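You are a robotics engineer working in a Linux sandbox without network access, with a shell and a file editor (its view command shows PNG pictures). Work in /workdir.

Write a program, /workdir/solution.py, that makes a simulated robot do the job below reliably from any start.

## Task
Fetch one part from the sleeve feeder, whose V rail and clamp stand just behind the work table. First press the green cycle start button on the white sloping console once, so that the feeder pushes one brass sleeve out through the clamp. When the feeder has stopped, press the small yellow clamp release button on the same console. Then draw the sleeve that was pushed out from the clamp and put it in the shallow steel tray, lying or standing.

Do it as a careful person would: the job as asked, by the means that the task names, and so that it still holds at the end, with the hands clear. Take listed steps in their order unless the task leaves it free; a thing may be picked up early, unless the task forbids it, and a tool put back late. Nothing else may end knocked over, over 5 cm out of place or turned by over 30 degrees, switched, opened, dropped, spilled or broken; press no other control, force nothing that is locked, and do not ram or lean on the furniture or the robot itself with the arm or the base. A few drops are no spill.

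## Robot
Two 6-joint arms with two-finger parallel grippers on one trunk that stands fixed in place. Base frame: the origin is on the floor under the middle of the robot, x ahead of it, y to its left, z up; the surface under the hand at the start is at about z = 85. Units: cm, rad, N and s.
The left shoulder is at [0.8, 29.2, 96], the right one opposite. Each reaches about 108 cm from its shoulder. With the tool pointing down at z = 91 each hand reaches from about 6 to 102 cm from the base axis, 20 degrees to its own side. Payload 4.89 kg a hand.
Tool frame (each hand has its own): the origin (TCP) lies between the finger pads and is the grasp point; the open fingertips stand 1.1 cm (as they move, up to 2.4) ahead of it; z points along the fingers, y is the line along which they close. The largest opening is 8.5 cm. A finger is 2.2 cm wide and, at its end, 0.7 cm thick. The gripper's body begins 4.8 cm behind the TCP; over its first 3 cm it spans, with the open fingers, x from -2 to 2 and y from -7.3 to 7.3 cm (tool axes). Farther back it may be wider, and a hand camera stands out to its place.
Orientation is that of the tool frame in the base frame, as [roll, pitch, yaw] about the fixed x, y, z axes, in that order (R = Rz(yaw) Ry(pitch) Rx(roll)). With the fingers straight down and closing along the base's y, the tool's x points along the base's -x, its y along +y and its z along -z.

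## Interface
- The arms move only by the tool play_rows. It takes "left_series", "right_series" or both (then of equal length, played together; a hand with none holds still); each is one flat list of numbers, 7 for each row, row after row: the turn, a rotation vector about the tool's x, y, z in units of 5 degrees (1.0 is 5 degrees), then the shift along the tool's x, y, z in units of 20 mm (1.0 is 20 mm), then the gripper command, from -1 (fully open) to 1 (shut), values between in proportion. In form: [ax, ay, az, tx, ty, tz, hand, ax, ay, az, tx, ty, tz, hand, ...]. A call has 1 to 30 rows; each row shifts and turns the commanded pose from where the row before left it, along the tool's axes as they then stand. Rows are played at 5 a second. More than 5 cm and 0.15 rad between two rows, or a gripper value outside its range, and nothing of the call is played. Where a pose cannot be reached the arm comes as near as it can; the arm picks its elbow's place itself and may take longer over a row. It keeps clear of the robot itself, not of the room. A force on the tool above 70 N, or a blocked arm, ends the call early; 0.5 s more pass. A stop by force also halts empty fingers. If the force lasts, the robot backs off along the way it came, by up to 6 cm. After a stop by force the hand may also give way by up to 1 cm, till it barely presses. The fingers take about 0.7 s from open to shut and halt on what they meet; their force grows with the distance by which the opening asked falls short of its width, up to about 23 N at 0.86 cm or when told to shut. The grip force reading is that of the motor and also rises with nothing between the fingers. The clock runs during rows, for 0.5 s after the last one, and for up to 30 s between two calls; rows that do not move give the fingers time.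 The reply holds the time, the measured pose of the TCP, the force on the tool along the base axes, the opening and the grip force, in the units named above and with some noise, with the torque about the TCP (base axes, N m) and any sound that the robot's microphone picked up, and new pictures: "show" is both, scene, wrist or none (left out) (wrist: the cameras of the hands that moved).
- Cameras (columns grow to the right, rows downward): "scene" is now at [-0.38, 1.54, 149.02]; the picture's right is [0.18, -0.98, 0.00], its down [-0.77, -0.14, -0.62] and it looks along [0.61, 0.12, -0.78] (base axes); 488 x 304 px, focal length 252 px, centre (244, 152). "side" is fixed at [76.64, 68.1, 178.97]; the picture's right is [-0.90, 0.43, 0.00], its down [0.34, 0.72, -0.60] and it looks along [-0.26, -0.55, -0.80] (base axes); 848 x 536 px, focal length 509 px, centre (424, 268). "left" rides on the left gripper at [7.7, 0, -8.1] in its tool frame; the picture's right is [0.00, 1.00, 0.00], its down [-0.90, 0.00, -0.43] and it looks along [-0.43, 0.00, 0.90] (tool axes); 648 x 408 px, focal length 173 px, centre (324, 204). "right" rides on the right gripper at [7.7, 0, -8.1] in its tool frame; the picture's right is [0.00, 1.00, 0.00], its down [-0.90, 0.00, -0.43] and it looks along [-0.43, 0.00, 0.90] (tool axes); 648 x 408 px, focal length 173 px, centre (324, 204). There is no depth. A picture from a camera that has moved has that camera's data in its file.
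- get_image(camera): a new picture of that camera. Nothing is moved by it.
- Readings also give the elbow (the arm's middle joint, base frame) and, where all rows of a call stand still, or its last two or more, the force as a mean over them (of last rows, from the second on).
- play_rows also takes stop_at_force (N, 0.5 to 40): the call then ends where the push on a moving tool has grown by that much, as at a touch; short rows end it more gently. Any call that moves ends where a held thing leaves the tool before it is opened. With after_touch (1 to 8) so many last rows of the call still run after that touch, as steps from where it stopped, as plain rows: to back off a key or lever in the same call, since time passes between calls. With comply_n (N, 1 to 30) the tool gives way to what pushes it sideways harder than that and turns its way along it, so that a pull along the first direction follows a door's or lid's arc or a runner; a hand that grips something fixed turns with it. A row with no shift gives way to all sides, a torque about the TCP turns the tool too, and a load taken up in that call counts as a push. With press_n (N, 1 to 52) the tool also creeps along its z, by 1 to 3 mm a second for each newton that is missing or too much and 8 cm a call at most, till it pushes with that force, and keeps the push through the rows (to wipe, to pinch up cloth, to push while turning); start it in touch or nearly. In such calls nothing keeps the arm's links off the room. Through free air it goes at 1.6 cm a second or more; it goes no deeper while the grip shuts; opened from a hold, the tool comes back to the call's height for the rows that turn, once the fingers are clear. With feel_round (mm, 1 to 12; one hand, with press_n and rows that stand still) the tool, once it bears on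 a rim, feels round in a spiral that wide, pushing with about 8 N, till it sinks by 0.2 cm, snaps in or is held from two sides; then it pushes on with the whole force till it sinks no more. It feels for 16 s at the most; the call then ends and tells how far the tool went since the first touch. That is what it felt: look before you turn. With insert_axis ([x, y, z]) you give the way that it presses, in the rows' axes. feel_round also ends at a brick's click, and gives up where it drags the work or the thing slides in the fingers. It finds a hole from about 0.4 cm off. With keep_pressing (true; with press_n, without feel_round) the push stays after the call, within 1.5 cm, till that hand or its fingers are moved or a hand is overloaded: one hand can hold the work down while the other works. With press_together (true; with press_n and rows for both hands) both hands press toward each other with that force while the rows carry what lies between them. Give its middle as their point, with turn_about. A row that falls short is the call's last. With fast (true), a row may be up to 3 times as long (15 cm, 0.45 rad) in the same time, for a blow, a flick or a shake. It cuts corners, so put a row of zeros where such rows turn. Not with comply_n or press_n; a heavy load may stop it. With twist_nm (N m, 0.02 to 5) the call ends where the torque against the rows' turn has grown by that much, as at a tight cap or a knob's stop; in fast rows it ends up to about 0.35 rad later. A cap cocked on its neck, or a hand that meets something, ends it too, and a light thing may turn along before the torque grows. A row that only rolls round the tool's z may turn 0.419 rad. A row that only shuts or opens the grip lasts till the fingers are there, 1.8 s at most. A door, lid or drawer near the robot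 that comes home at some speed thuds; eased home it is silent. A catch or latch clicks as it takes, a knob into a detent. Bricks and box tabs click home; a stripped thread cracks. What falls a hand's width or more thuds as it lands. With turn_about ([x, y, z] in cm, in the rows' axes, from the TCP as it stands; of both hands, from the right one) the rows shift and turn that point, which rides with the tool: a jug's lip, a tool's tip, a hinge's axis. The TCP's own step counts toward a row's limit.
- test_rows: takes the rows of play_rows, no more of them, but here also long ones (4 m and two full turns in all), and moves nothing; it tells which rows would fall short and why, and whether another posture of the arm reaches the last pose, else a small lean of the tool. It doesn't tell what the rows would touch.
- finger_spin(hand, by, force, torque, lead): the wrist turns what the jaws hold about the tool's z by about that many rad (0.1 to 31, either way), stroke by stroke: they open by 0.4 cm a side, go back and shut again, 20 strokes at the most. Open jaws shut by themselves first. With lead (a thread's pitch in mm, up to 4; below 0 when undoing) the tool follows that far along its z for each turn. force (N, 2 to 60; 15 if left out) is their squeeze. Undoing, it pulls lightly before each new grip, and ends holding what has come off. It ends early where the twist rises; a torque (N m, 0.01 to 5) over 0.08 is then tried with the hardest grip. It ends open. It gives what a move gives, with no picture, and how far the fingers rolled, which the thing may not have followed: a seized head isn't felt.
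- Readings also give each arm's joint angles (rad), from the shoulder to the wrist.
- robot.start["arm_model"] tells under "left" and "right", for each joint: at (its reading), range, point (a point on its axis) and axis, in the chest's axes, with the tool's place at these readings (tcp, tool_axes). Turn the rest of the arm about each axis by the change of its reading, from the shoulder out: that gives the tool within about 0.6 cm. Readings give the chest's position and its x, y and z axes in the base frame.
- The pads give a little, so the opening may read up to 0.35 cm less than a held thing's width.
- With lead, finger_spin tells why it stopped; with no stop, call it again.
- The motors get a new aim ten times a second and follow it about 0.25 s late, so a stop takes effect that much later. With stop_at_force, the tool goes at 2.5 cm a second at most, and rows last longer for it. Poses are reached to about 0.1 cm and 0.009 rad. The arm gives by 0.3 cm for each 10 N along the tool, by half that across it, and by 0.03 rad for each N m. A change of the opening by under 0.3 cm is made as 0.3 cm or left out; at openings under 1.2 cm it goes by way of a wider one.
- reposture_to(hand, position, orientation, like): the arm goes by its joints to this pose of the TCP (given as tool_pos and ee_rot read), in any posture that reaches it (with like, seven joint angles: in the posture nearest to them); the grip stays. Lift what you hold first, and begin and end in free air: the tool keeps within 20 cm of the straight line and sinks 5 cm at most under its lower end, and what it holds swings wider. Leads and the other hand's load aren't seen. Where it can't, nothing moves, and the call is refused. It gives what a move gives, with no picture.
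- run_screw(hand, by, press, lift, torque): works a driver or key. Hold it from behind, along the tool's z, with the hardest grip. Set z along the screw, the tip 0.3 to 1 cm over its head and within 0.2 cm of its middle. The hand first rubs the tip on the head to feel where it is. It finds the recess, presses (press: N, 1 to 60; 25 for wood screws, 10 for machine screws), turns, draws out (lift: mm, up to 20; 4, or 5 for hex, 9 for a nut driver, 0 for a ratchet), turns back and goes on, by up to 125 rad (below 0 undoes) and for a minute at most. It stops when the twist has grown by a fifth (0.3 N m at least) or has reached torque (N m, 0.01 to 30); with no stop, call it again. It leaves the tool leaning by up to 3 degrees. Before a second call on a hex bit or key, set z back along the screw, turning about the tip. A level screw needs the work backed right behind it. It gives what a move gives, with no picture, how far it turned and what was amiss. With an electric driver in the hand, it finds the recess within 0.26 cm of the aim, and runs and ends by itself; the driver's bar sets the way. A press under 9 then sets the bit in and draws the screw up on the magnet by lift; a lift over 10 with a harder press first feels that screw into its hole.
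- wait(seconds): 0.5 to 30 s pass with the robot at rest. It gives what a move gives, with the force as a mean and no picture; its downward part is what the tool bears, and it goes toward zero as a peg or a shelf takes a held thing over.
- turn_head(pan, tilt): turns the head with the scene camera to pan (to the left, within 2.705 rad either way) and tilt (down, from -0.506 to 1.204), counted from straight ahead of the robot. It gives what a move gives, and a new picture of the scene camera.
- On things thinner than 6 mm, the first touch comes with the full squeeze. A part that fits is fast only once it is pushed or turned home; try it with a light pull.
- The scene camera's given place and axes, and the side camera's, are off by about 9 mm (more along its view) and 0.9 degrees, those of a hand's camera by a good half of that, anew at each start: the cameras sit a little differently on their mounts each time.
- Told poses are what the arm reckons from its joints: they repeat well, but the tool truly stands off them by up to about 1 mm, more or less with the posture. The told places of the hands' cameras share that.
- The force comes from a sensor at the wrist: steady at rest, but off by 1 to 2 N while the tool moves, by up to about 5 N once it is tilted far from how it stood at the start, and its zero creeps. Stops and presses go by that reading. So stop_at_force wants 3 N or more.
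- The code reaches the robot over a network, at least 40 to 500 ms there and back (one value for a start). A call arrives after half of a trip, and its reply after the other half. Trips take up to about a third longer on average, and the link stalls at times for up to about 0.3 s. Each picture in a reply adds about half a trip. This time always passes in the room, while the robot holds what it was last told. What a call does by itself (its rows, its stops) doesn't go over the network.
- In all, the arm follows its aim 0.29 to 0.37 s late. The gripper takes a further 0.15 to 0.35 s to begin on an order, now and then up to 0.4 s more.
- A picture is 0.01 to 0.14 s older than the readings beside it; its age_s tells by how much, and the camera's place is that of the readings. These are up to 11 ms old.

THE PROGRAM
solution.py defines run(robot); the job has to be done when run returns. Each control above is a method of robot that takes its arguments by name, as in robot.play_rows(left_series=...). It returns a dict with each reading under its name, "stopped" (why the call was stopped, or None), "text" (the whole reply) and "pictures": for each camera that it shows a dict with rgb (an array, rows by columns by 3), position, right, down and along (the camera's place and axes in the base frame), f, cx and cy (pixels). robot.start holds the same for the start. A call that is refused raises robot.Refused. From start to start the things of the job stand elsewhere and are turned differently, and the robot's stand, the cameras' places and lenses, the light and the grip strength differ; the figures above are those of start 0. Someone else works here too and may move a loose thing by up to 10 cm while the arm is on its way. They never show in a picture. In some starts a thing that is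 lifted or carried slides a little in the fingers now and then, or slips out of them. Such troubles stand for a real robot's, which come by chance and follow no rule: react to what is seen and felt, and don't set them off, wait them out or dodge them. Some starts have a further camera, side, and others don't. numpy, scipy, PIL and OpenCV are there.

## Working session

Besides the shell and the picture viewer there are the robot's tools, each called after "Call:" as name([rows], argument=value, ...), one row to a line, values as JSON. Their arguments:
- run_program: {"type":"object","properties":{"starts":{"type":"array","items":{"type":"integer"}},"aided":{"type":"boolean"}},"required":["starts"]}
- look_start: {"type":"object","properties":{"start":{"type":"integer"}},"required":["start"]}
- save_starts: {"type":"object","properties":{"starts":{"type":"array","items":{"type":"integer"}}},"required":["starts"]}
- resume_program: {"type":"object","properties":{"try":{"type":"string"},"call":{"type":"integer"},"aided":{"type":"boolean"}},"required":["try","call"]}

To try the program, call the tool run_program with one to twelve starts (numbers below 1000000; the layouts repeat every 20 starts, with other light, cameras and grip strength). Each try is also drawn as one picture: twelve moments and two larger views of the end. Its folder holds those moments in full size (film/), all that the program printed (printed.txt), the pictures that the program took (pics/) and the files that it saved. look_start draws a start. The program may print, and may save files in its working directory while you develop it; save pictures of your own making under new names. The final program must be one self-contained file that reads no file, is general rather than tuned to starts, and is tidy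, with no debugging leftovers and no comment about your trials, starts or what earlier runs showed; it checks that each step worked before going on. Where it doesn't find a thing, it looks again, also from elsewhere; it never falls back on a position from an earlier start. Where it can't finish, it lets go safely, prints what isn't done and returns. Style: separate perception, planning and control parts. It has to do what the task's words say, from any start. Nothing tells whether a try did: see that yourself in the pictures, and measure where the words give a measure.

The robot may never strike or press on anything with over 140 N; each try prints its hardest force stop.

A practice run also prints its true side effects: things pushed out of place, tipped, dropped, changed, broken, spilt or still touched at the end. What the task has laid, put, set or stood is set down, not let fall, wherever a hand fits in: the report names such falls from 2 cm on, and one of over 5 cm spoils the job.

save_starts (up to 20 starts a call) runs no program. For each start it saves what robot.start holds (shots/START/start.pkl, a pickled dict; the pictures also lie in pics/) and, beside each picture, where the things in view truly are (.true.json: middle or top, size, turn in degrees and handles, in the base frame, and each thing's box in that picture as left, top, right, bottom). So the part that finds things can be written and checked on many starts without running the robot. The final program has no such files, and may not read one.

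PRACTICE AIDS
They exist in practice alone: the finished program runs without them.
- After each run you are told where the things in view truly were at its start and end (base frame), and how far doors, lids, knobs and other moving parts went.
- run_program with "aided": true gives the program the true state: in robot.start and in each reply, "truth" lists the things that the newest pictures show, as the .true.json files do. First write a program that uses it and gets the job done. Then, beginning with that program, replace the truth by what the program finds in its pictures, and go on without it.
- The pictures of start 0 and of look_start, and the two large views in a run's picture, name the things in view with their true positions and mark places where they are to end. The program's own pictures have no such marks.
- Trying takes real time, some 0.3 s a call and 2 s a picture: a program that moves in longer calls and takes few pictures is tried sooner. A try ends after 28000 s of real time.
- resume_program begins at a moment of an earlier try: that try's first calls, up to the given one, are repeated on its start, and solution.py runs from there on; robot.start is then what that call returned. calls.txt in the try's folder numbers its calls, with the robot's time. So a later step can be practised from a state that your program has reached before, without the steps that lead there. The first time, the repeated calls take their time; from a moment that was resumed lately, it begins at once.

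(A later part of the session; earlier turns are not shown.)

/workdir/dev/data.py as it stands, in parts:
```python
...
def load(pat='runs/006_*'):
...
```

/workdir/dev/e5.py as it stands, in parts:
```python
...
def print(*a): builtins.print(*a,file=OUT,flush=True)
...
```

```bash
cd /workdir; cat src/e_plan.py src/f_control.py
```

```text
# ======================================================================================
# Planning
# ======================================================================================

DOWN = frame(-UP, [-1, 0, 0])
RIGHT_REST = Pose(np.array([42.0, -42.0, 130.0]), DOWN)
RIGHT_LOOKOUTS = [Pose(np.array(place), DOWN) for place in ([40.0, -25.0, 135.0], [55.0, -32.0, 132.0])]
LEFT_OVERVIEW = Pose(np.array([50.0, 15.0, 126.0]), DOWN)
CONSOLE_LOOKOUTS = [Pose(np.array(place), frame(toward, [-1, 0, 0])) for place, toward in (
    ([60.0, 12.0, 126.0], [0.75, -0.2, -0.63]), ([64.0, 0.0, 124.0], [0.7, -0.1, -0.7]),
    ([60.0, 30.0, 126.0], [0.75, 0.0, -0.63]), ([56.0, -12.0, 128.0], [0.7, -0.3, -0.65]),
    ([70.0, 15.0, 128.0], [0.55, -0.2, -0.8]))]
TABLE_MIDDLE, TABLE_REACH = np.array([52.0, 5.0, TABLE_Z]), (30.0, 54.0)
LEFT_SHOULDER = np.array([6.0, 42.0, 96.0])  # on the axis about which the left arm swings

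# The sleeve can only be taken by its end. With the hand leaning this far, the lower finger
# bears it, so that it doesn't swing down between the pads.
CARRY_LEAN = np.radians(60)
CARRY_Z = TABLE_Z + 21.5
END_GRIP = Sleeve(np.array([1.1, 0.0, -0.5]), np.array([-1.0, 0.0, 0.0]))  # in the tool's axes


def looking_at(console, target, direction, distance, roll=0.0):
    """Hand pose that shows a point (in the console's axes) in the part clear of the fingers."""
    axes = turn(UP, console.yaw) @ frame(direction, [-1, 0, -0.3]) @ turn(UP, np.radians(roll))
    return Pose(console.point(target) - axes @ (distance * unit([-0.17, 0, 0.985]) + CAMERA_IN_TOOL), axes)


def survey_poses(console):
    """Views of the button row from several sides and rolls, to tell its place from camera error."""
    return [looking_at(console, [0, -11, 0], *view) for view in (
        ([0.62, -0.1, -0.74], 27, -80), ([0.72, -0.1, -0.68], 21, -20),
        ([0.5, -0.3, -0.8], 21, 25), ([0.62, -0.25, -0.74], 27, 85))]


def display_pose(console):
    """Shows both the display and the feeder's outlet."""
    return looking_at(console, DISPLAY_OFFSET, [0.6, -0.1, -0.8], 19)


def button_pose(console, colour):
    """The tool on the top of a button, pointing the way it is pressed."""
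    return Pose(console.button(colour) - 0.4 * console.push, frame(console.push, console.direction([-1, 0, 0])))


def leaning(bearing, lean):
    """Tool axes with a level x, and the fingers swung up from straight down toward a bearing."""
    return frame(heading(bearing) * np.sin(lean) - UP * np.cos(lean), heading(bearing - np.pi / 2))


def end_grasp(sleeve):
    """Takes the sleeve in the clamp by its free end."""
    axes = leaning(np.arctan2(-sleeve.axis[0], sleeve.axis[1]), CARRY_LEAN)
    return Pose(sleeve.mouth - axes @ END_GRIP.mouth, axes)


def outlet_view(sleeve, back, ahead, up=0.0):
    """The grasp pose drawn back, and moved out ahead of the sleeve's mouth."""
    return end_grasp(sleeve).advanced(-back).shifted(up * UP - ahead * sleeve.axis)


def overhead_views(place):
    """Two views down on a place, from its left and from its right."""
    return [Pose(np.r_[place[:2] + [5, side], TABLE_Z + 23], DOWN) for side in (11, -11)]


def top_grasps(sleeve):
    """Takes a loose sleeve from above: by its end faces if it lies, round its top if it stands."""
    if sleeve.standing:
        return [Pose(sleeve.centre + 1.5 * UP, turn(UP, angle) @ DOWN) for angle in (0, 0.8, -0.8)]
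    across = np.cross(sleeve.axis, UP)
    return [Pose(sleeve.centre + 1.3 * UP, frame(-UP, hint))
            for hint in sorted((across, -across), key=lambda hint: hint[0])]


def carry_bearings(tray):
    """Bearings for the leaning hand at the tray; the first keep the wrist away from the trunk."""
    way = tray.centre - LEFT_SHOULDER
    return np.arctan2(way[1], way[0]) - np.radians([110, 125, 95, 80, 140, 60, 30])


def over(held, spot, axes, gap):
    """Hand pose at which the held sleeve clears a spot on a level surface by gap cm."""
    rise = abs(np.dot(axes[2], held.axis))
    height = SLEEVE_RADIUS * np.sqrt(max(1 - rise ** 2, 0)) + SLEEVE_LENGTH / 2 * rise
    return Pose(spot + (height + gap) * UP - axes @ held.centre, axes)


def tray_approach(tray, bearing):
    """Just short of the tray, from where the carrying hand's camera sees all of it."""
    return Pose(np.r_[(tray.centre - 14 * heading(bearing))[:2], CARRY_Z], leaning(bearing, CARRY_LEAN))


def lowering(held, tray, bearing):
    """Poses that bring a sleeve in the end grip to 1 cm over the tray's floor.

    The hand rights itself only at the last, and makes up for a swing of the sleeve in the pads.
    """
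    swing = np.degrees(np.arctan2(held.axis[2], -held.axis[0]))
    if swing < 55:
        pitch, stages = -min(swing, 25), ((60, 13), (45, 6), (45, 2.4), (22, 1.8), (0, 1))
    else:
        pitch, stages = min(90 - swing, 30), ((60, 14), (0, 10), (0, 1))
    levelled = turn([0, 1, 0], np.radians(pitch))
    return [over(held, tray.centre, leaning(bearing, np.radians(lean)) @ levelled, gap) for lean, gap in stages]


# ======================================================================================
# Control
# ======================================================================================

class Body:
    """The robot with its newest readings."""

    def __init__(self, robot):
        self.robot, self.readings = robot, robot.start

    def call(self, name, **arguments):
        self.readings = getattr(self.robot, name)(**arguments)
        return self.readings

    def wait(self, seconds):
        self.call("wait", seconds=seconds)

    def head_view(self, target):
        """Turn the head to a point and take a picture."""
        way = target - self.robot.start["pictures"]["scene"]["position"]
        reply = self.call("turn_head", pan=float(np.arctan2(way[1], way[0])),
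                          tilt=float(min(np.arctan2(-way[2], np.hypot(*way[:2])), 1.2)))
        return View(reply["pictures"]["scene"])


class Hand:
    """One arm with its gripper and camera."""

    ROWS_PER_CALL = 30

    def __init__(self, body, side):
        self.body, self.side = body, side
        self.mount = np.zeros(6)
        self.command = -1.0
        self.held_width = None

    @property
    def pose(self):
        readings = self.body.readings
        return Pose(np.array(readings[f"{self.side}_tool_pos"], float),
                    Rotation.from_euler("xyz", readings[f"{self.side}_ee_rot"]).as_matrix())

    @property
    def width(self):
        return self.body.readings[f"{self.side}_width"]

    def view(self):
        return View(self.body.robot.get_image(camera=self.side)["pictures"][self.side], self.mount)

    def view_from(self, pose):
        self.travel(pose)
        return self.view()

    def rows(self, poses, step, swing=0.13):
        """Rows for straight moves through the poses, of step cm and swing rad at the most."""
        rows = []
        for start, end in zip([self.pose, *poses], poses):
            shift = end.position - start.position
            rotation = Rotation.from_matrix(start.axes.T @ end.axes).as_rotvec()
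            count = int(max(np.linalg.norm(shift) / step, np.linalg.norm(rotation) / swing)) + 1
            for index in range(count):
                axes = start.axes @ Rotation.from_rotvec(rotation * index / count).as_matrix()
                rows.append([*np.degrees(rotation) / count / 5, *shift @ axes / count / 2, self.command])
        return rows

    def series(self, rows):
        return {f"{self.side}_series": [float(value) for row in rows for value in row]}

    def can_follow(self, *poses):
        reply = self.body.robot.test_rows(**self.series(self.rows(poses, step=12.0, swing=0.4)))
        return "every row is in reach" in reply["text"]

    def play(self, rows, **options):
        """Play rows; tells whether they ran to their end."""
        for first in range(0, len(rows), self.ROWS_PER_CALL):
            part = rows[first:first + self.ROWS_PER_CALL]
            stopped = self.body.call("play_rows", **self.series(part), **options)["stopped"]
            if self.held_width and stopped:
                self.body.wait(0.5)
            if self.held_width and self.width < self.held_width - 1.0:
                self.held_width = None
                raise Slipped
            if stopped:
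                return False
        return True

    def travel(self, *poses, step=4.0):
        """Move through free air."""
        if not self.play(self.rows(poses, step)):
            raise Unfinished(f"the {self.side} arm was stopped on its way")
        if np.linalg.norm(self.pose.position - poses[-1].position) > 2.0:
            raise Unfinished(f"the {self.side} arm did not get where it had to go")

    def feel(self, *poses, force, step=0.5):
        """Move slowly; tells whether a resistance of this force ended the move."""
        return not self.play(self.rows(poses, step), stop_at_force=force)

    def poke(self, end, force):
        """Push toward a pose up to this force and come straight back; tells whether it clicked."""
        back = [[0, 0, 0, 0, 0, -0.75, self.command]] * 3
        self.play(self.rows([end], step=0.3) + back, stop_at_force=force, after_touch=len(back))
        return any("heard" in line and "click" in line for line in self.body.readings["text"].splitlines())

    def set_opening(self, width):
        self.command, self.held_width = 1 - 2 * width / FULL_OPENING, None
        self.play([[0] * 6 + [self.command]] * 2)

    def grasp(self, width):
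        """Shut the fingers; tells whether they hold something of this width."""
        self.set_opening(0.0)
        if abs(self.width - width) < 0.6:
            self.held_width = self.width
        return self.held_width is not None

    def rise(self, height):
        """Go straight up to this height, if the hand is below it."""
        if self.pose.position[2] < height:
            self.travel(self.pose.shifted((height - self.pose.position[2]) * UP), step=3.0)


class Job:
    """The steps of the job, each with its check."""

    def __init__(self, robot):
        self.body = Body(robot)
        self.left, self.right = Hand(self.body, "left"), Hand(self.body, "right")
        self.to_do = ["press cycle start", "press clamp release", "draw the sleeve", "put it in the tray"]
        self.console = self.tray = self.empty_table = None

    def do(self):
        self.look_over_table()
        self.locate_console()
        outlet = self.run_feeder()
        sleeve = self.locate_offered_sleeve(outlet)
        self.release_clamp()
        self.deliver(sleeve)

    def done(self, step):
        if step in self.to_do:
            self.to_do.remove(step)

    # ---- Looking ---------------------------------------------------------------------

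    def table_views(self):
        """The table from both hands, always from the same two poses."""
        self.right.travel(RIGHT_REST)
        return [self.left.view_from(LEFT_OVERVIEW), self.right.view()]

    def look_over_table(self):
        self.empty_table = self.table_views()
        self.locate_tray(self.empty_table[0])

    def locate_tray(self, first_view):
        """Find the tray in a view or else from elsewhere; tells whether it is where it last was."""
        last = self.tray

        def views():
            yield first_view
            yield self.right.view()
            yield self.body.head_view(last.centre if last else TABLE_MIDDLE)
            for pose in RIGHT_LOOKOUTS:
                yield self.right.view_from(pose)

        for view in views():
            tray = last and find_tray(view, last.centre, (12, 12)) or find_tray(view, TABLE_MIDDLE, TABLE_REACH)
            if tray:
                self.tray = tray
                return last is not None and np.linalg.norm(tray.centre - last.centre) < 4
        raise Unfinished("the tray was not found")

    def locate_console(self):
        """Sight the buttons twice from afar, then measure them and the camera's mount from close by."""
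        sighted = []
        for pose in CONSOLE_LOOKOUTS:
            found = find_buttons(self.left.view_from(pose))
            if not found:
                continue
            rough = found[1]
            if any(np.linalg.norm(rough.origin - other.origin) < 4 for other in sighted):
                if self.survey_console(rough):
                    return
                self.left.rise(LEFT_OVERVIEW.position[2])
            sighted.append(rough)
        raise Unfinished("the console's buttons were not found")

    def survey_console(self, rough):
        sightings = []
        for pose in [self.left.pose, *survey_poses(rough)]:
            if self.left.can_follow(pose):
                view = self.left.view_from(pose)
                found = find_buttons(view)
                if found and np.linalg.norm(found[1].origin - rough.origin) < 5:
                    sightings.append((view.picture, found[0]))
        if len(sightings) < 4:
            return False
        console, mount, residual = fit_console(sightings, rough)
        if residual < 1.0:
            self.console, self.left.mount = console, mount
        return residual < 1.0

    def expected_sleeve(self):
        return Sleeve(self.console.point(OUTLET_OFFSET), self.console.direction([0, 1, 0]))

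    def locate_offered_sleeve(self, first_view):
        """Find the pushed-out sleeve from afar, then measure it on the way in."""
        expected = self.expected_sleeve()
        for reach, offsets in ((6, (20, 8, 2)), (9, (20, 14, 10)), (12, (26, 5, 8))):
            views = [first_view, self.left.view_from(outlet_view(expected, *offsets))]
            rough = find_offered_sleeve(views, expected, reach)
            if rough:
                views += [self.left.view_from(outlet_view(rough, *near)) for near in ((10, 6), (7, 0))]
                sleeve = find_offered_sleeve(views, rough, 1.2)
                if sleeve:
                    return sleeve
        raise Unfinished("no sleeve was seen standing out of the clamp")

    # ---- The console -----------------------------------------------------------------

    def press(self, hand, colour, force):
        """One short press with shut fingers; tells whether the button clicked."""
        top = button_pose(self.console, colour)
        hand.set_opening(0.0)
        if not hand.can_follow(top.advanced(-12), top):
            raise Unfinished(f"the {colour} button is out of reach")
        hand.travel(top.advanced(-12), top.advanced(-5))
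        return hand.poke(top.advanced(-0.8), force)

    def run_feeder(self):
        """Start one cycle and wait for its end. Returns a view of the outlet at rest."""
        watch = display_pose(self.console)
        ready = status_word(self.left.view_from(watch), self.console)
        for force in (13, 18):
            clicked = self.press(self.left, "green", force)
            self.left.travel(watch)
            ran = self.await_ready(ready)
            self.left.set_opening(FULL_OPENING)
            view = self.left.view()
            if clicked or ran or find_offered_sleeve([view], self.expected_sleeve(), 3):
                self.done("press cycle start")
                return view
        raise Unfinished("the feeder did not start")

    def await_ready(self, ready):
        """Wait till the display has shown READY for a while; tells whether it showed a run."""
        ran, calm = False, 0
        for _ in range(30):
            idle = word_likeness(ready, status_word(self.left.view(), self.console)) > 0.7
            ran, calm = ran or not idle, calm + 1 if idle else 0
            if calm >= (2 if ran else 5):
                return ran
            self.body.wait(2.0)
        raise Unfinished("the feeder did not stop")

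    def release_clamp(self):
        clicked = any(self.press(self.right, "yellow", force) for force in (13, 18))
        self.right.travel(self.right.pose.advanced(-9), RIGHT_REST)
        self.right.set_opening(FULL_OPENING)
        if not clicked:
            raise Unfinished("the clamp release button did not click")
        self.done("press clamp release")

    # ---- The sleeve ------------------------------------------------------------------

    def deliver(self, sleeve):
        """Bring the sleeve from the clamp to the tray, and pick it up again if it gets away."""
        for attempt in range(4):
            try:
                if attempt == 0:
                    self.draw(sleeve)
                    self.carry_to_tray()
                elif self.pick_up(sleeve):
                    self.lift_into_tray(sleeve.seen_from(self.left.pose))
                slipped = False
            except Slipped:
                slipped = True
                print("The sleeve slipped out of the fingers; looking for it.")
            sleeve = self.locate_loose_sleeve(in_tray_first=not slipped)
            if self.tray.margin(sleeve.centre) > 2.0 and (not slipped or attempt == 3):
                self.done("put it in the tray")
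                return
        raise Unfinished("the sleeve did not end in the tray")

    def draw(self, sleeve):
        grasp = self.take_by_end(sleeve)
        drawn = grasp.shifted(-6.0 * sleeve.axis)
        if self.left.feel(drawn, force=15):
            self.left.feel(grasp, force=25)
            self.release_clamp()
            if self.left.feel(drawn, force=15):
                self.left.feel(grasp, force=25)
                self.left.set_opening(FULL_OPENING)
                self.left.travel(grasp.advanced(-15), step=2.0)
                raise Unfinished("the clamp still holds the sleeve")
        self.done("draw the sleeve")
        self.left.travel(drawn.shifted(self.console.direction([-15, 0, 2])), step=2.0)

    def take_by_end(self, sleeve):
        for _ in range(3):
            grasp = end_grasp(sleeve)
            self.left.travel(grasp.advanced(-7))
            if not self.left.feel(grasp, force=6, step=1.0) and self.left.grasp(2 * SLEEVE_RADIUS):
                return grasp
            self.left.set_opening(FULL_OPENING)
            self.left.travel(grasp.advanced(-10), step=2.0)
            sleeve = self.locate_offered_sleeve(self.left.view_from(display_pose(self.console)))
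        raise Unfinished("the sleeve could not be grasped")

    def carry_to_tray(self):
        held = END_GRIP
        for _ in range(4):
            bearing = self.choose_bearing(held)
            self.left.travel(tray_approach(self.tray, bearing), step=3.0)
            view = self.left.view()
            held = find_held_sleeve(view, self.left.pose, END_GRIP) or held
            if self.locate_tray(view) and self.set_down(lowering(held, self.tray, bearing)):
                return
        raise Unfinished("the sleeve could not be set down in the tray")

    def choose_bearing(self, held):
        for bearing in carry_bearings(self.tray):
            if self.left.can_follow(tray_approach(self.tray, bearing), *lowering(held, self.tray, bearing)):
                return bearing
        raise Unfinished("the tray is out of reach")

    def set_down(self, poses):
        """Go down through poses that end 1 cm short, feel for the floor and let go there.

        Backs out with the sleeve and returns False if the floor isn't where it should be.
        """
        self.left.travel(*poses[:2], step=2.5)
        if not self.left.feel(*poses[2:], force=10):
            if self.left.feel(poses[-1].shifted(-2.2 * UP), force=7, step=0.25):
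                if self.left.pose.position[2] < poses[-1].position[2] + 0.2:
                    self.left.set_opening(min(self.left.width + 2.0, FULL_OPENING))
                    return True
        self.left.travel(poses[1], poses[0], step=2.0)
        return False

    def locate_loose_sleeve(self, in_tray_first):
        """Find the sleeve in the tray, or wherever brass has turned up on the table."""
        last_place = self.left.pose.position
        self.left.rise(CARRY_Z + 2)
        self.left.set_opening(FULL_OPENING)
        if in_tray_first:
            sleeve = self.inspect(self.tray.centre, reach=9)
            if sleeve and self.tray.margin(sleeve.centre) > 0:
                return sleeve
        self.left.rise(LEFT_OVERVIEW.position[2])
        for _ in range(2):
            self.body.wait(3.0)
            views = self.table_views()
            self.locate_tray(views[0])
            for before, after in zip(self.empty_table, views):
                for place in find_new_brass(before, after, last_place)[:2]:
                    sleeve = self.inspect(place, reach=4.2)
                    if sleeve:
                        return sleeve
        raise Unfinished("the sleeve got away and was not found again")

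    def inspect(self, place, reach):
        """Look closely for a sleeve at rest near a place, on the tray's floor or on the table."""
        poses = overhead_views(place)
        if not self.left.can_follow(*poses):
            return None
        views = [self.left.view_from(pose) for pose in poses]
        self.tray = find_tray(views[-1], self.tray.centre, (12, 12)) or self.tray
        surface = TRAY_FLOOR_Z if self.tray.margin(place) > 0 else TABLE_Z
        return find_resting_sleeve(views, np.r_[place[:2], surface], reach)

    def pick_up(self, sleeve):
        """Grasp a loose sleeve from above; tells whether it is in the fingers."""
        for grasp in top_grasps(sleeve):
            high = Pose(np.r_[grasp.position[:2], CARRY_Z], grasp.axes)
            if self.left.can_follow(high, grasp):
                self.left.travel(high, grasp.advanced(-7))
                blocked = self.left.feel(grasp, force=4)
                if not blocked and self.left.grasp(2 * SLEEVE_RADIUS if sleeve.standing else SLEEVE_LENGTH):
                    return True
                self.left.set_opening(FULL_OPENING)
                return False
        raise Unfinished("the sleeve lies out of reach")

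    def lift_into_tray(self, held):
        self.left.rise(TABLE_Z + 16)
        for _ in range(4):
            poses = [over(held, self.tray.centre, self.left.pose.axes, gap) for gap in (12, 4, 2.5, 1)]
            self.left.travel(poses[0], step=3.0)
            if self.locate_tray(self.left.view()) and self.set_down(poses):
                return
        raise Unfinished("the sleeve could not be set down in the tray")

    def let_go(self):
        """Lower what the hand still holds till it rests, open, and take the hand clear."""
        try:
            if self.left.held_width:
                if self.tray:
                    self.left.rise(TABLE_Z + 16)
                    spot = np.r_[self.tray.centre[:2], TABLE_Z + 16]
                    self.left.play(self.left.rows([Pose(spot, DOWN)], step=3.0))
                low = Pose(np.r_[self.left.pose.position[:2], TABLE_Z + 2], self.left.pose.axes)
                self.left.feel(low, force=7)
        except Slipped:
            pass
        self.left.set_opening(FULL_OPENING)
        self.left.feel(self.left.pose.advanced(-10), force=10, step=2.0)


def run(robot):
    job = Job(robot)
    try:
        job.do()
        print("Done: the sleeve is in the tray.")
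    except (Unfinished, robot.Refused) as trouble:
        print(f"Stopped, because {trouble}. Not done: {', '.join(job.to_do)}.")
        job.let_go()
```

```bash
cd /workdir; cat src/b_console.py src/c_sleeve.py src/d_tray.py
```

```text
# ======================================================================================
# Perception
# ======================================================================================

class View:
    """A picture with its camera. mount is a measured correction (shift, turn) in its own axes."""

    def __init__(self, picture, mount=np.zeros(6)):
        self.picture = picture
        told = np.column_stack([picture["right"], picture["down"], picture["along"]])
        self.origin = np.asarray(picture["position"], float) + told @ mount[:3]
        self.axes = told @ Rotation.from_rotvec(mount[3:]).as_matrix()
        self.focal = picture["f"]
        self.middle = np.array([picture["cx"], picture["cy"]]) - 0.5

    @property
    def rgb(self):
        return np.asarray(self.picture["rgb"], np.float32) / 255

    def project(self, points):
        local = (np.asarray(points) - self.origin) @ self.axes
        return self.middle + self.focal * local[..., :2] / np.maximum(local[..., 2:], 1e-3)

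    def ray(self, pixel):
        return unit(self.axes @ np.append((pixel - self.middle) / self.focal, 1.0))

    def sample(self, image, points):
        """An image's values where the points show; NaN outside of it."""
        return sample(image, self.project(points))


def sample(image, pixels):
    """An image's values at fractional pixels (column, row); NaN outside of it."""
    if image.ndim == 3:
        return np.stack([sample(image[..., c], pixels) for c in range(image.shape[2])], -1)
    return ndimage.map_coordinates(image, [pixels[..., 1], pixels[..., 0]], order=1, cval=np.nan)


def blurred(image, sigma):
    return cv2.GaussianBlur(image, (0, 0), sigma)


def brightness(rgb):
    """Log brightness, so that differences don't depend on the exposure."""
    return np.log(blurred(rgb, 0.5).mean(-1) + 0.04)


def edge_directions(rgb, spread):
    """Map of the edges' doubled normal directions, as vectors up to 1 long for a clear edge."""
    shade = np.log(blurred(rgb, 0.8) + 0.05)
    right, down = (cv2.Sobel(shade, cv2.CV_32F, *order) / 8 for order in ((1, 0), (0, 1)))
    cosine, sine, energy = (blurred(part.mean(-1), spread) for part in
                            (right ** 2 - down ** 2, 2 * right * down, right ** 2 + down ** 2))
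    return np.stack([cosine, sine], -1) / (energy[..., None] + 0.03 ** 2)


def edge_match(directions, pixels):
    """How well curves (..., point, 2) run along the edges of a picture, from -1 to 1."""
    right, down = np.moveaxis(unit(np.gradient(pixels, axis=-2) + 1e-9), -1, 0)
    normals = np.stack([down ** 2 - right ** 2, -2 * right * down], -1)
    return np.nan_to_num(np.sum(sample(directions, pixels) * normals, -1)).mean(-1)


def batches(trials):
    return np.array_split(trials, len(trials) // 5000 + 1)


def search(rate, centre, stages):
    """Coarse-to-fine grid search for the best rate(trials, band); a stage is (band, ranges).

    Returns the best trial and its rating.
    """
    for band, ranges in stages:
        trials = centre + grid(*ranges)
        ratings = np.concatenate([rate(part, band) for part in batches(trials)])
        centre = trials[np.argmax(ratings)]
    return centre, float(ratings.max())


# ---- The console ---------------------------------------------------------------------

def button_colours(rgb):
    """For each button colour, a map of how strongly it shows against the white around it."""
    rgb = blurred(rgb, 0.7)
    white = blurred(cv2.morphologyEx(blurred(rgb, 1.5), cv2.MORPH_CLOSE, np.ones((35, 35))), 4)
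    balanced = rgb / (white + 0.02)
    red, green, blue = np.moveaxis(balanced / (balanced.max(-1, keepdims=True) + 0.15), -1, 0)
    return {"green": np.minimum(green - red, 2 * (green - blue)),
            "yellow": np.minimum(red - blue, 1.5 * (green - blue)),
            "blue": np.minimum(blue - red, 2.5 * (blue - green))}


def spots(strength):
    """Round spots in a colour map, each as (middle pixel, area in pixels)."""
    labels, _ = ndimage.label(strength > 0.12)
    found = []
    for index, box in enumerate(ndimage.find_objects(labels), 1):
        rows, columns = (slice(max(part.start - 2, 0), part.stop + 2) for part in box)
        own = labels[rows, columns] == index
        cut = any(part.start == 0 or part.stop == size for part, size in zip(box, labels.shape))
        if cut or not 10 <= own.sum() <= 2500:
            continue
        level = np.percentile(strength[rows, columns][own], 75)
        weight = np.clip(2.5 * strength[rows, columns] / level - 0.75, 0, 1)
        weight *= ndimage.binary_dilation(own, iterations=2)
        row, column = ndimage.center_of_mass(weight)
        found.append((np.array([column + columns.start, row + rows.start]), weight.sum()))
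    return found


def find_buttons(view):
    """The green, yellow and blue buttons as a level row of the right spacing and size.

    Returns their pixels and the console's pose as this one view gives it, or None.
    """
    maps = button_colours(view.rgb)
    candidates = [[(pixel, area, view.ray(pixel)) for pixel, area in spots(maps[colour])]
                  for colour in BUTTON_OFFSETS]
    share = BUTTON_OFFSETS["yellow"] / BUTTON_OFFSETS["blue"]
    best, least = None, 12.0
    for trio in product(*candidates):
        pixels, areas, rays = (np.array(part) for part in zip(*trio))
        if abs(np.dot(np.cross(rays[0], rays[2]), rays[1])) > 0.02:
            continue
        outer = np.column_stack([(1 - share) * rays[0], share * rays[2]])
        first, last = np.linalg.lstsq(outer, rays[1], rcond=None)[0]
        if min(first, last) <= 0:
            continue
        row = first * rays[0] - last * rays[2]
        ranges = np.array([first, 1.0, last]) * -BUTTON_OFFSETS["blue"] / np.linalg.norm(row)
        console = Console(view.origin + ranges[0] * rays[0], np.arctan2(-row[0], row[1]))
        facing = rays @ console.push
        if facing.min() < 0.2 or not TABLE_Z < console.origin[2] < TABLE_Z + 30:
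            continue
        pixels_per_area = facing * (view.focal / ranges) ** 2 / (rays @ view.axes[:, 2]) ** 3
        misfit = (np.sum((np.log(areas / pixels_per_area / np.pi / BUTTON_RADIUS ** 2) / 0.4) ** 2)
                  + (np.linalg.norm(outer @ [first, last] - rays[1]) / 0.005) ** 2
                  + (unit(row)[2] / 0.06) ** 2)
        if misfit < least:
            best, least = (pixels, console), misfit
    return best


def fit_console(sightings, guess):
    """Fit the console's pose and the hand camera's mount to (picture, button pixels) pairs.

    Returns the console, the mount and the residual in pixels.
    """
    mount_spread = np.array([0.4, 0.4, 0.6, 0.01, 0.01, 0.01])

    def residuals(values):
        console, mount = Console(values[:3], values[3]), values[4:]
        buttons = [console.button(colour) for colour in BUTTON_OFFSETS]
        misses = [View(picture, mount).project(buttons) - pixels for picture, pixels in sightings]
        return np.concatenate([np.ravel(misses), 0.5 * mount / mount_spread])

    fit = least_squares(residuals, np.r_[guess.origin, guess.yaw, np.zeros(6)], loss="soft_l1",
                        x_scale=np.r_[1, 1, 1, 0.03, mount_spread])
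    return Console(fit.x[:3], fit.x[3]), fit.x[4:], float(np.sqrt(np.mean(fit.fun[:-6] ** 2)))


def status_word(view, console):
    """The first word on the console's display (READY or RUN), as a flattened patch."""
    uphill, left = np.meshgrid(np.arange(9.6, 7.7, -0.05), np.arange(2.4, -4.0, -0.05), indexing="ij")
    patch = np.nan_to_num(view.sample(view.rgb[..., 1], console.on_face(left, uphill)))
    return (patch - ndimage.gaussian_filter1d(patch, 10, axis=1)).astype(np.float32)


def word_likeness(first, second):
    return float(cv2.matchTemplate(first, second[4:-4, 4:-4], cv2.TM_CCOEFF_NORMED).max())


# ---- The sleeve ----------------------------------------------------------------------

def brass(rgb):
    """Map of how brass-coloured a picture is, from 0 to 1, with the glints filled in."""
    rgb = blurred(rgb, 0.8)
    lit = rgb[(rgb.max(-1) < 0.92) & (rgb.min(-1) > 0.18)]
    cast = np.median(lit / lit.mean(-1, keepdims=True), 0) if len(lit) else 1.0
    red, green, blue = np.moveaxis(rgb / cast, -1, 0)
    tint = np.minimum(red - blue, 2.5 * (green - blue)) - 2 * np.maximum(green - red, 0)
    tint = np.clip(tint / (red + green + blue + 0.15) / 0.07, 0, 1)
    return cv2.morphologyEx(tint, cv2.MORPH_CLOSE, cv2.getStructuringElement(cv2.MORPH_ELLIPSE, (9, 9)))


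class SleeveView:
    """Rates how well sleeves, given as arrays of mouths and axes, match one view.

    band is how far inside and outside of an edge the picture is sampled.
    """

    def __init__(self, view):
        self.view = view
        self.brass = brass(view.rgb)
        self.brightness = brightness(view.rgb)

    def outline(self, mouths, axes, band, length=SLEEVE_LENGTH):
        """Brass inside and none outside of the outline, over the first `length` cm."""
        mouths, axes = (part[:, None] for part in np.broadcast_arrays(mouths, axes))
        sight = self.view.origin - mouths
        along = np.sum(sight * axes, -1, keepdims=True)
        aside = np.linalg.norm(sight - along * axes, axis=-1, keepdims=True) + 1e-6
        toward = (sight - along * axes) / aside
        grazing = np.arccos(np.minimum(SLEEVE_RADIUS / aside, 1.0))

        def spokes(angles):
            return np.cos(angles) * toward + np.sin(angles) * np.cross(axes, toward)

        def end_arc(face_seen):
            steps = np.linspace(-1, 1, 9)[:, None]
            return spokes(np.where(face_seen, np.pi + steps * (np.pi - grazing), steps * grazing))

        def brass_at(grow):
            radius, run = SLEEVE_RADIUS + grow, np.linspace(0.2, 0.9, 4)[:, None] * length * axes
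            parts = [end_arc(along < 0) * radius - grow * axes,
                     spokes(grazing) * radius + run, spokes(-grazing) * radius + run]
            if length == SLEEVE_LENGTH:
                parts.append(end_arc(along > length) * radius + (length + grow) * axes)
            return self.view.sample(self.brass, mouths + np.concatenate(parts, 1))

        return np.nan_to_num(brass_at(-band) - brass_at(band)).mean(1)

    def bore(self, mouths, axis, band):
        """The end face brighter than the shaded bore, all round."""
        angles = np.linspace(0, 2 * np.pi, 16, endpoint=False)
        circle = np.column_stack([np.cos(angles), np.sin(angles)]) @ frame(axis, UP)[:, :2].T
        face, hole = (self.view.sample(self.brightness, mouths[:, None] + circle * (BORE_RADIUS + step))
                      for step in (min(band, 0.3), -band))
        return np.nan_to_num(np.tanh((face - hole) / 0.4)).mean(1)


def find_offered_sleeve(views, guess, reach):
    """The sleeve that stands out of the clamp, within reach cm of the guess; or None."""
    sights = [SleeveView(view) for view in views]

    def rate(mouths, band):
        return np.mean([sight.outline(mouths, guess.axis, band, length=3.0)
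                        + 0.5 * sight.bore(mouths, guess.axis, band) for sight in sights], 0)

    mouth, rating = search(rate, guess.mouth, [(0.8, [(reach, 0.6)] * 3), (0.4, [(1.2, 0.2)] * 3),
                                               (0.25, [(0.3, 0.05)] * 3)])
    return Sleeve(mouth, guess.axis) if rating > 0.7 else None


def find_resting_sleeve(views, around, reach):
    """A sleeve that lies or stands on a surface, within reach cm of a point of it; or None."""
    sights = [SleeveView(view) for view in views]

    def lying(values):
        axes = heading(values[..., 2])
        centres = values * [1, 1, 0] + (around[2] + SLEEVE_RADIUS) * UP
        return centres - axes * SLEEVE_LENGTH / 2, axes

    def standing(values):
        return values * [1, 1, 0] + (around[2] + SLEEVE_LENGTH) * UP, -UP

    found = []
    for posture, turns in ((lying, np.pi / 2), (standing, 0.0)):
        def rate(values, band):
            return np.mean([sight.outline(*posture(values), band) for sight in sights], 0)

        values, rating = search(rate, around * [1, 1, 0], [
            (0.8, [(reach, 0.6), (reach, 0.6), (turns, 0.26)]),
            (0.35, [(0.75, 0.15), (0.75, 0.15), (turns / 6, 0.04)])])
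        found.append((rating, Sleeve(*posture(values))))
    rating, sleeve = max(found, key=lambda each: each[0])
    return sleeve if rating > 0.35 else None


def find_held_sleeve(view, hand, guess):
    """The sleeve between the fingers, in the tool's axes, from its end face; or None.

    It can only slide and swing in the plane of the pads.
    """
    directions = {band: edge_directions(view.rgb, band) for band in (1.5, 0.7)}
    angles = np.linspace(0, 2 * np.pi, 32, endpoint=False)[:, None]

    def in_tool(values):
        depth, offset, swing = np.moveaxis(values[..., None], -2, 0)
        axis = np.cos(swing) * [-1, 0, 0] + np.sin(swing) * [0, 0, 1]
        across = np.sin(swing) * [1, 0, 0] + np.cos(swing) * [0, 0, 1]
        return offset * across - depth * axis, axis, across

    def rate(values, band):
        mouths, _, across = (part[:, None] for part in in_tool(values))
        circle = np.cos(angles) * across + np.sin(angles) * [0, 1, 0]
        rings = (hand.point(mouths + radius * circle) for radius in (BORE_RADIUS, SLEEVE_RADIUS - 0.05))
        return np.mean([edge_match(directions[band], view.project(ring)) for ring in rings], 0)

    values, rating = search(rate, np.array([-np.dot(guess.mouth, guess.axis), -0.4, 0.7]), [
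        (1.5, [(1.2, 0.2), (1.6, 0.2), (1.0, 0.08)]), (0.7, [(0.3, 0.06), (0.3, 0.06), (0.2, 0.025)])])
    return Sleeve(*in_tool(values)[:2]) if rating > 0.45 else None


def find_new_brass(before, after, near):
    """Places on the table with brass that an earlier view from the same pose lacks, likeliest first."""
    points = (grid((40, 0.5), (70, 0.5), (0, 1)) + [60, 10, TABLE_Z + SLEEVE_RADIUS]).reshape(161, -1, 3)
    gain = brass(after.rgb) - ndimage.maximum_filter(brass(before.rgb), 5)
    gain = ndimage.gaussian_filter(np.clip(np.nan_to_num(after.sample(gain, points)), 0, 1), 4)
    peaks = (gain == ndimage.maximum_filter(gain, 17)) & (gain > 0.15)
    likelihood = gain[peaks] - 0.004 * np.linalg.norm((points[peaks] - near)[:, :2], axis=1)
    return list(points[peaks][np.argsort(-likelihood)] - SLEEVE_RADIUS * UP)


# ---- The tray ------------------------------------------------------------------------

def tray_outline(values, grow=0.0):
    """Points along the rims of trays given as (x, y, yaw), as an array (..., side, point, 3)."""
    run = np.linspace(-0.8, 0.8, 7)
    local = np.concatenate([np.column_stack(side) for side in (
        (run * 0 + 1, run), (-run, run * 0 + 1), (run * 0 - 1, -run), (run, run * 0 - 1))])
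    long, short = (local * (TRAY_HALF + grow)).reshape(4, -1, 2).transpose(2, 0, 1)
    x, y, yaw = np.moveaxis(values[..., None, None], -3, 0)
    return np.stack(np.broadcast_arrays(x + long * np.cos(yaw) - short * np.sin(yaw),
                                        y + long * np.sin(yaw) + short * np.cos(yaw), TRAY_RIM_Z), -1)


def find_tray(view, around, reach):
    """The tray within reach (x, y) of a point, or None.

    It is a rectangle of the right size, lighter than the table, whose far sides show a bright
    rim over a darker inner wall; a flat plate has no such rim.
    """
    directions, shade = edge_directions(view.rgb, 1.5), brightness(view.rgb)

    def sides(values):
        return np.sort(edge_match(directions, view.project(tray_outline(values))))

    def rate(values, band):
        floor, wall, rim, table = (view.sample(shade, tray_outline(values, grow))
                                   for grow in (-2.5, -band, 0.0, band))
        step, ridge = (np.sort(np.nan_to_num(np.tanh((np.minimum(rim, floor) - dark) / 0.1)).mean(-1))
                       for dark in (table, np.maximum(wall, table)))
        return (sides(values)[:, :2] + step[:, :2] + 2 * ridge[:, 2:]).mean(-1) / 4

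    trials = around * [1, 1, 0] + grid((reach[0], 1.2), (reach[1], 1.2), (np.pi / 2, np.pi / 24))
    rough = np.concatenate([sides(part)[:, :3].mean(-1) for part in batches(trials)])
    stages = [(0.8, [(1.8, 0.3), (1.8, 0.3), (0.1, 0.02)]), (0.7, [(0.3, 0.1), (0.3, 0.1), (0.02, 0.01)])]
    found = []
    for _ in range(4):
        best = trials[np.argmax(rough)]
        rough[np.linalg.norm(trials[:, :2] - best[:2], axis=1) < 3] = -1
        found += [search(rate, best + [0, 0, quarter], stages) for quarter in (0, np.pi / 2)]
    (x, y, yaw), rating = max(found, key=lambda each: each[1])
    return Tray(np.array([x, y, TRAY_FLOOR_Z]), yaw) if rating > 0.55 else None
```

```bash
cd /workdir; cat dev/x_legs.py dev/trace.py dev/summ.py dev/build.py dev/sheet.py; cat runs/008_start42/calls.txt | sed -n 45,80p; cat runs/008_start42/printed.txt | tail -30
```

```text
def run(robot):
    body=Body(robot); h=Hand(body,'left'); h.command=1.0
    tray=Tray(np.array(TRAYXY+[85.4]),0); b=carry_bearings(tray)[BI]
    goal=tray_approach(tray,b); rows=h.rows([goal],3.0)
    for i in range(0,len(rows),2):
        r=body.call('play_rows',**h.series(rows[i:i+2]),show='wrist')
        T=[t for t in r['truth'] if t['name']=='brass sleeve']
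        c=min([(np.array(t['centre'])-h.pose.position)@h.pose.axes for t in T],key=np.linalg.norm) if T else None
        print(i,'%.1f'%r['clock'],h.pose.position,c,h.width,r['left_grasp_force'],r['stopped'])
        if r['stopped']: break
TRAYXY=[43.,2.2]; BI=0
# development tracing only
import sys as _sys, pickle as _pk
np.set_printoptions(precision=2,suppress=True,linewidth=200)
_OUT=open('out.txt','w')
def _log(*a): print(*a,file=_OUT,flush=True)
_search=search
def search(rate,centre,stages):
    r=_search(rate,centre,stages); _R.append(r[1]); return r
_R=[]; _PICS=[]
def _wrap(name):
    f=globals()[name]
    def g(*a,**k):
        del _R[:]; r=f(*a,**k)
        _log('   ',name,str(r).replace('array','').replace('\n','')[:260] if name!='find_buttons' else r and r[1],'rating %.2f'%max(_R) if _R else '')
        return r
    globals()[name]=g
for _n in('find_buttons','fit_console','word_likeness','find_offered_sleeve','find_resting_sleeve','find_held_sleeve','find_new_brass','find_tray'): _wrap(_n)
_call=Body.call
def _c(self,name,**k):
    r=_call(self,name,**k); h='right' if 'right_series' in k else 'left'
    _log('%.1f'%r['clock'],_sys._getframe(2).f_code.co_name,name,h,r[h+'_tool_pos'],'F',r[h+'_contact_force'],'w',r[h+'_width'],r[h+'_grasp_force'],r['stopped'] or '',[l for l in r['text'].split('\n') if 'heard' in l] or '')
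    return r
Body.call=_c
_cf=Hand.can_follow
def _c2(self,*p):
    r=_cf(self,*p)
    if not r: _log('    cannot follow',p[-1].position,self.body.robot.test_rows(**self.series(self.rows(p,12.0,0.4)))['text'][:300])
    return r
Hand.can_follow=_c2
import sys,glob,re
for d in sorted(sum([glob.glob(a) for a in sys.argv[1:]],[])):
    L=open(d+'/out.txt').read().split('\n'); o=[]
    g=lambda key:[l for l in L if key in l]
    rt=lambda key:' '.join(('-' if 'None' in l else '')+l.split('rating')[-1].strip() for l in g(key))
    o.append('word '+' '.join('%.2f'%float(l.split()[1]) for l in g('word_like')))
    o.append('res '+' '.join(l.split(',')[-1].strip()[:4] for l in g('fit_console')))
    o.append('off '+rt('find_offered')); o.append('tray '+rt('find_tray'))
    o.append('held '+' '.join(re.findall(r'([-\d.]+)\s*\]\)\) r',l)[0] if 'None' not in l else '-' for l in g('find_held'))+'/'+rt('find_held')); o.append('rest '+rt('find_resting'))
    o.append('clicks %d'%len(g('click'))); o.append('stops '+' '.join(re.findall(r'([\d.]+)\] F',l)[0] for l in g('stopped')))
    gr=[l for l in L if re.search(r'w 5\.\d+ ',l)]; o.append('grip '+(gr[0].split(' w ')[1].split()[1] if gr else '-'))
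    o+= ['CANNOT']*len(g('cannot'))+[l.split('[')[-1] for l in g('heard') if 'click' not in l]
    print(d.split('/')[-1],' | '.join(o))
import glob,sys
s=''.join(open(f).read() for f in sorted(glob.glob('/workdir/src/[a-z]_*.py')))
for extra in sys.argv[1:]: s+='\n'+open(extra).read()
open('/workdir/solution.py','w').write(s); compile(s,'solution.py','exec')
import sys,cv2,numpy as np
out,cols,sc=sys.argv[1],int(sys.argv[2]),float(sys.argv[3])
ims=[]
for f in sys.argv[4:]:
    im=cv2.imread(f); im=cv2.resize(im,None,fx=sc,fy=sc,interpolation=cv2.INTER_CUBIC if sc>1 else cv2.INTER_AREA)
    cv2.putText(im,'/'.join(f.split('/')[-3:]).replace('pics/','').replace('.png',''),(5,18),0,0.55,(0,255,255),2); ims.append(im)
H=max(i.shape[0] for i in ims);W=max(i.shape[1] for i in ims)
ims=[cv2.copyMakeBorder(i,0,H-i.shape[0],0,W-i.shape[1],0) for i in ims]
while len(ims)%cols: ims.append(ims[0]*0)
cv2.imwrite(out,np.vstack([np.hstack(ims[i:i+cols]) for i in range(0,len(ims),cols)]))
45 68.6 s test_rows
46 72.8 s play_rows
47 78.1 s play_rows
48 82.5 s play_rows
49 84.9 s play_rows
50 86.2 s play_rows
51 90.1 s play_rows
52 92.7 s play_rows
53 97.1 s play_rows
54 100.6 s play_rows
55 101.0 s test_rows
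56 101.4 s test_rows
57 101.8 s test_rows
58 102.3 s test_rows
59 102.7 s test_rows
60 106.9 s play_rows
61 108.3 s wait
62 109.5 s play_rows
63 111.9 s play_rows
64 114.2 s play_rows
65 118.1 s wait
66 119.3 s play_rows
67 122.2 s play_rows
68 122.5 s get_image
69 123.1 s get_image
70 124.5 s test_rows
71 124.9 s test_rows
72 125.4 s test_rows
73 125.8 s test_rows
74 129.7 s wait
75 130.9 s play_rows
76 132.1 s play_rows
77 132.5 s get_image
78 133.1 s get_image
79 134.3 s test_rows
80 134.7 s test_rows
The sleeve slipped out of the fingers; looking for it.
Stopped, because the sleeve got away and was not found again. Not done: put it in the tray.
```

View /workdir/start0/pics/000_side.png

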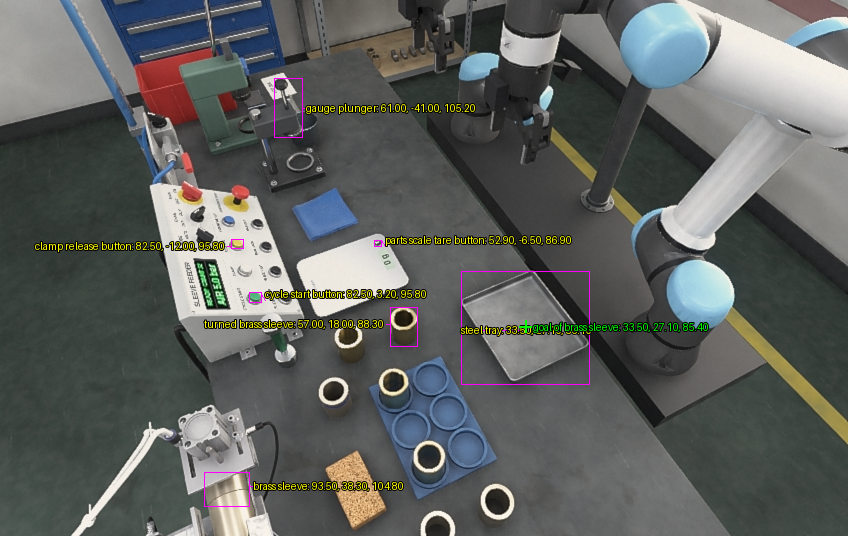

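```bash
cd /workdir; ls runs/008_start42 runs/008_start42/pics runs/008_start42/film; tail -42 runs/008_start42/out.txt | cut -c1-330; cat shots/2/pics/*side.true.json 2>/dev/null | head -c 200; ls shots/2 shots/2/pics
```

```text
runs/008_start42:
calls.txt
film
film.png
out.txt
pics
printed.txt
solution.py

runs/008_start42/film:
00_0s.png
01_14s.png
02_26s.png
03_39s.png
04_53s.png
05_65s.png
06_78s.png
07_90s.png
08_102s.png
09_114s.png
10_130s.png
11_142s.png

runs/008_start42/pics:
000_left.json
000_left.png
000_right.json
000_right.png
000_scene.json
000_scene.png
000_side.json
000_side.png
003_left.json
003_left.png
004_right.json
004_right.png
007_left.json
007_left.png
009_left.json
009_left.png
013_left.json
013_left.png
016_left.json
016_left.png
020_left.json
020_left.png
024_left.json
024_left.png
027_left.json
027_left.png
030_left.json
030_left.png
038_left.json
038_left.png
040_left.json
040_left.png
043_left.json
043_left.png
045_left.json
045_left.png
048_left.json
048_left.png
050_left.json
050_left.png
052_left.json
052_left.png
087_left.json
087_left.png
088_right.json
088_right.png
097_left.json
097_left.png
098_right.json
098_right.png
    word_likeness 0.9689353108406067 
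56.0 set_opening play_rows left [93.41, -3.62, 110.12] F [1.2, -0.8, -0.5] w 8.48 0.0  
60.1 travel play_rows left [86.37, 16.28, 116.84] F [0.8, 0.0, -1.4] w 8.48 0.1  
    find_offered_sleeve Sleeve(mouth=([103.45,  23.24, 104.9 ]), axis=([-0.,  1.,  0.])) rating 1.07
62.9 travel play_rows left [95.24, 18.36, 109.69] F [0.9, -0.2, -0.8] w 8.48 0.1  
64.8 travel play_rows left [97.83, 24.26, 108.18] F [0.6, 0.2, -0.9] w 8.48 0.0  
    find_offered_sleeve Sleeve(mouth=([103.5 ,  23.24, 104.85]), axis=([-0.,  1.,  0.])) rating 1.11
68.2 set_opening play_rows right [41.99, -41.98, 130.0] F [0.2, -0.3, -0.1] w 0.0 24.5  
72.8 travel play_rows right [89.56, -16.85, 100.72] F [0.4, 0.5, 0.8] w 0.0 25.4  
78.1 poke play_rows right [88.89, -17.06, 101.75] F [0.8, 1.0, 0.1] w 0.0 25.1  ['heard: click']
82.5 travel play_rows right [41.92, -42.0, 129.83] F [0.3, -0.3, 0.0] w 0.0 24.6  
84.9 set_opening play_rows right [41.94, -41.99, 129.85] F [0.2, -0.3, 0.1] w 8.48 0.0  
86.2 travel play_rows left [97.85, 24.3, 108.13] F [1.0, 0.0, -0.9] w 8.48 0.1  
90.1 feel play_rows left [103.91, 24.34, 104.58] F [1.2, 0.1, -0.8] w 8.48 0.1  
92.7 set_opening play_rows left [103.95, 24.34, 104.61] F [2.3, 0.0, 2.2] w 5.36 31.4  
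97.1 feel play_rows left [103.98, 18.42, 104.6] F [1.6, 0.1, -0.9] w 5.36 31.6  
100.6 travel play_rows left [88.97, 18.29, 106.6] F [0.7, -0.1, -6.2] w 5.36 31.7  
    cannot follow [ 45.26 -14.92  88.55] left hand would fall short: row 8, 9 (row 8: joint 3 at its end (1 is at the shoulder); short by 5.4 cm and 0.367 rad; another posture of the arm reaches the last pose)
    cannot follow [ 45.84 -14.85  88.55] left hand would fall short: row 3, 4, 5, 6, 7, 8, 9, 10, 11, 12, 13, 14, 15 (row 3: joint 6 at its end (1 is at the shoulder); short by 2.6 cm and 0.175 rad; another posture of the arm reaches the last pose)
106.9 travel play_rows left [66.56, -2.63, 106.59] F [1.4, -0.9, 1.9] w 0.0 22.2 stopped in row 16 (left hand): the held thing left the tool; the commanded pose is now the measured one ['heard: thud, click']
108.3 play wait left [66.56, -2.63, 106.59] F [1.2, -0.7, 1.6] w 0.0 22.4  ['heard: click']
109.5 travel play_rows left [66.56, -2.62, 108.5] F [1.3, -1.0, 1.8] w 0.0 22.6  
111.9 set_opening play_rows left [66.56, -2.63, 108.52] F [1.1, -0.8, 1.9] w 8.52 0.0  
114.2 travel play_rows left [66.55, -2.55, 126.02] F [1.4, -0.9, 2.0] w 8.52 0.2  
118.1 locate_loose_sleeve wait left [66.55, -2.56, 126.01] F [1.3, -0.7, 2.0] w 8.52 0.1  
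119.3 travel play_rows right [42.03, -42.03, 130.04] F [0.1, -0.3, 0.0] w 8.48 0.0  
122.2 travel play_rows left [50.03, 15.02, 126.04] F [-0.1, -0.1, 0.5] w 8.52 0.1  
    find_tray Tray(centre=([ 45.6, -17. ,  85.4]), yaw=np.float64(-0.039999999999999106)) rating 0.97
    find_new_brass [([77.5, -3.5, 85. ])] 
    cannot follow [ 82.5 -14.5 108. ] left hand would fall short: row 5, 6 (row 5: joint 3 at its end (1 is at the shoulder); short by 9.5 cm and 0.0 rad; no clear posture reaches the last pose from here)
    find_new_brass [([76.5, -3. , 85. ])] 
    cannot follow [ 81.5 -14.  108. ] left hand would fall short: row 5, 6 (row 5: joint 3 at its end (1 is at the shoulder); short by 6.9 cm and 0.0 rad; no clear posture reaches the last pose from here)
129.7 locate_loose_sleeve wait left [50.06, 15.0, 126.05] F [-0.2, 0.3, 0.4] w 8.52 0.0  
130.9 travel play_rows right [42.02, -42.01, 129.92] F [0.2, -0.1, 0.2] w 8.48 0.1  
132.1 travel play_rows left [49.95, 14.98, 125.93] F [-0.1, 0.0, 0.1] w 8.52 0.1  
    find_tray Tray(centre=([ 45.6, -17. ,  85.4]), yaw=np.float64(-0.039999999999999106)) rating 0.96
    find_new_brass [([77.5, -3.5, 85. ])] 
    cannot follow [ 82.5 -14.5 108. ] left hand would fall short: row 5, 6 (row 5: joint 3 at its end (1 is at the shoulder); short by 9.7 cm and 0.0 rad; no clear posture reaches the last pose from here)
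    find_new_brass [([76.5, -3. , 85. ])] 
    cannot follow [ 81.5 -14.  108. ] left hand would fall short: row 5, 6 (row 5: joint 3 at its end (1 is at the shoulder); short by 7.1 cm and 0.0 rad; no clear posture reaches the last pose from here)
137.1 set_opening play_rows left [49.95, 14.99, 125.93] F [0.0, 0.0, 0.2] w 8.52 0.2  
142.2 feel play_rows left [49.95, 14.98, 135.92] F [-0.3, 0.6, 0.0] w 8.52 0.1  
{"time_s": 0.0, "things": [{"name": "cycle start button", "centre": [92.5, -1.8, 95.8], "handles": [[92.2, -1.8, 96.3]], "moves": "slides", "axis": [0.54, 0.0, -0.84], "now": -0.0, "shut_open": [0.0, shots/2:
pics
start.pkl

shots/2/pics:
000_left.json
000_left.png
000_left.true.json
000_right.json
000_right.png
000_right.true.json
000_scene.json
000_scene.png
000_scene.true.json
000_side.json
000_side.png
000_side.true.json
```

```bash
cd /workdir; python dev/sheet.py dev/s.png 2 1.0 runs/008_start42/film/08_102s.png runs/008_start42/film/09_114s.png runs/008_start42/pics/087_left.png runs/008_start42/pics/088_right.png; python - <<'E'
import json
for t in json.load(open('/workdir/shots/2/pics/000_side.true.json'))['things']: print(t)
E
```

```text
{'name': 'cycle start button', 'centre': [92.5, -1.8, 95.8], 'handles': [[92.2, -1.8, 96.3]], 'moves': 'slides', 'axis': [0.54, 0.0, -0.84], 'now': -0.0, 'shut_open': [0.0, 0.4], 'box': [281, 306, 295, 318]}
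{'name': 'clamp release button', 'centre': [92.5, -17.0, 95.8], 'handles': [[92.2, -17.0, 96.3]], 'moves': 'slides', 'axis': [0.54, 0.0, -0.84], 'now': -0.0, 'shut_open': [0.0, 0.4], 'box': [281, 249, 294, 260]}
{'name': 'brass sleeve', 'centre': [103.5, 33.3, 104.8], 'size': [5.3, 5.3, 6.7], 'yaw': 180.0, 'tilt': 90, 'foot_top_z': [102.1, 107.5], 'box': [139, 475, 199, 512]}
{'name': 'blank tray', 'top': [45.6, -17.1, 85.4], 'size': [20.9, 18.4], 'yaw': 178.0}
{'name': 'gauge plunger', 'centre': [71.0, -46.0, 105.2], 'handles': [[71.0, -46.0, 112.1]], 'moves': 'slides', 'axis': [0.0, 0.0, -1.0], 'now': -0.0, 'shut_open': [0.0, 5.2], 'box': [375, 92, 398, 161]}
{'name': 'steel tray', 'centre': [45.6, -17.1, 86.1], 'size': [21.5, 19.0, 2.2], 'yaw': 178.0, 'tilt': 0, 'foot_top_z': [85.0, 87.2], 'box': [472, 232, 601, 307]}
{'name': 'parts scale tare button', 'centre': [62.9, -11.5, 86.9], 'handles': [[62.9, -11.5, 87.1]], 'moves': 'slides', 'axis': [0.0, 0.0, -1.0], 'now': -0.0, 'shut_open': [0.0, 0.2], 'box': [449, 290, 458, 297]}
{'name': 'cleaning cloth', 'centre': [71.0, -27.0, 85.3], 'corners': [[77.7, -32.9, 85.2], [76.9, -20.5, 85.1], [64.3, -21.1, 85.1], [65.3, -33.6, 85.1]], 'top_z': 86.9, 'own_corners': [[64.3, -21.1, 85.1], [64.2, -21.7, 85.3], [64.6, -21.6, 85.4], [64.9, -21.2, 85.6]], 'lies_open': 0.27, 'box': [365, 228, 437, 279]}
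```

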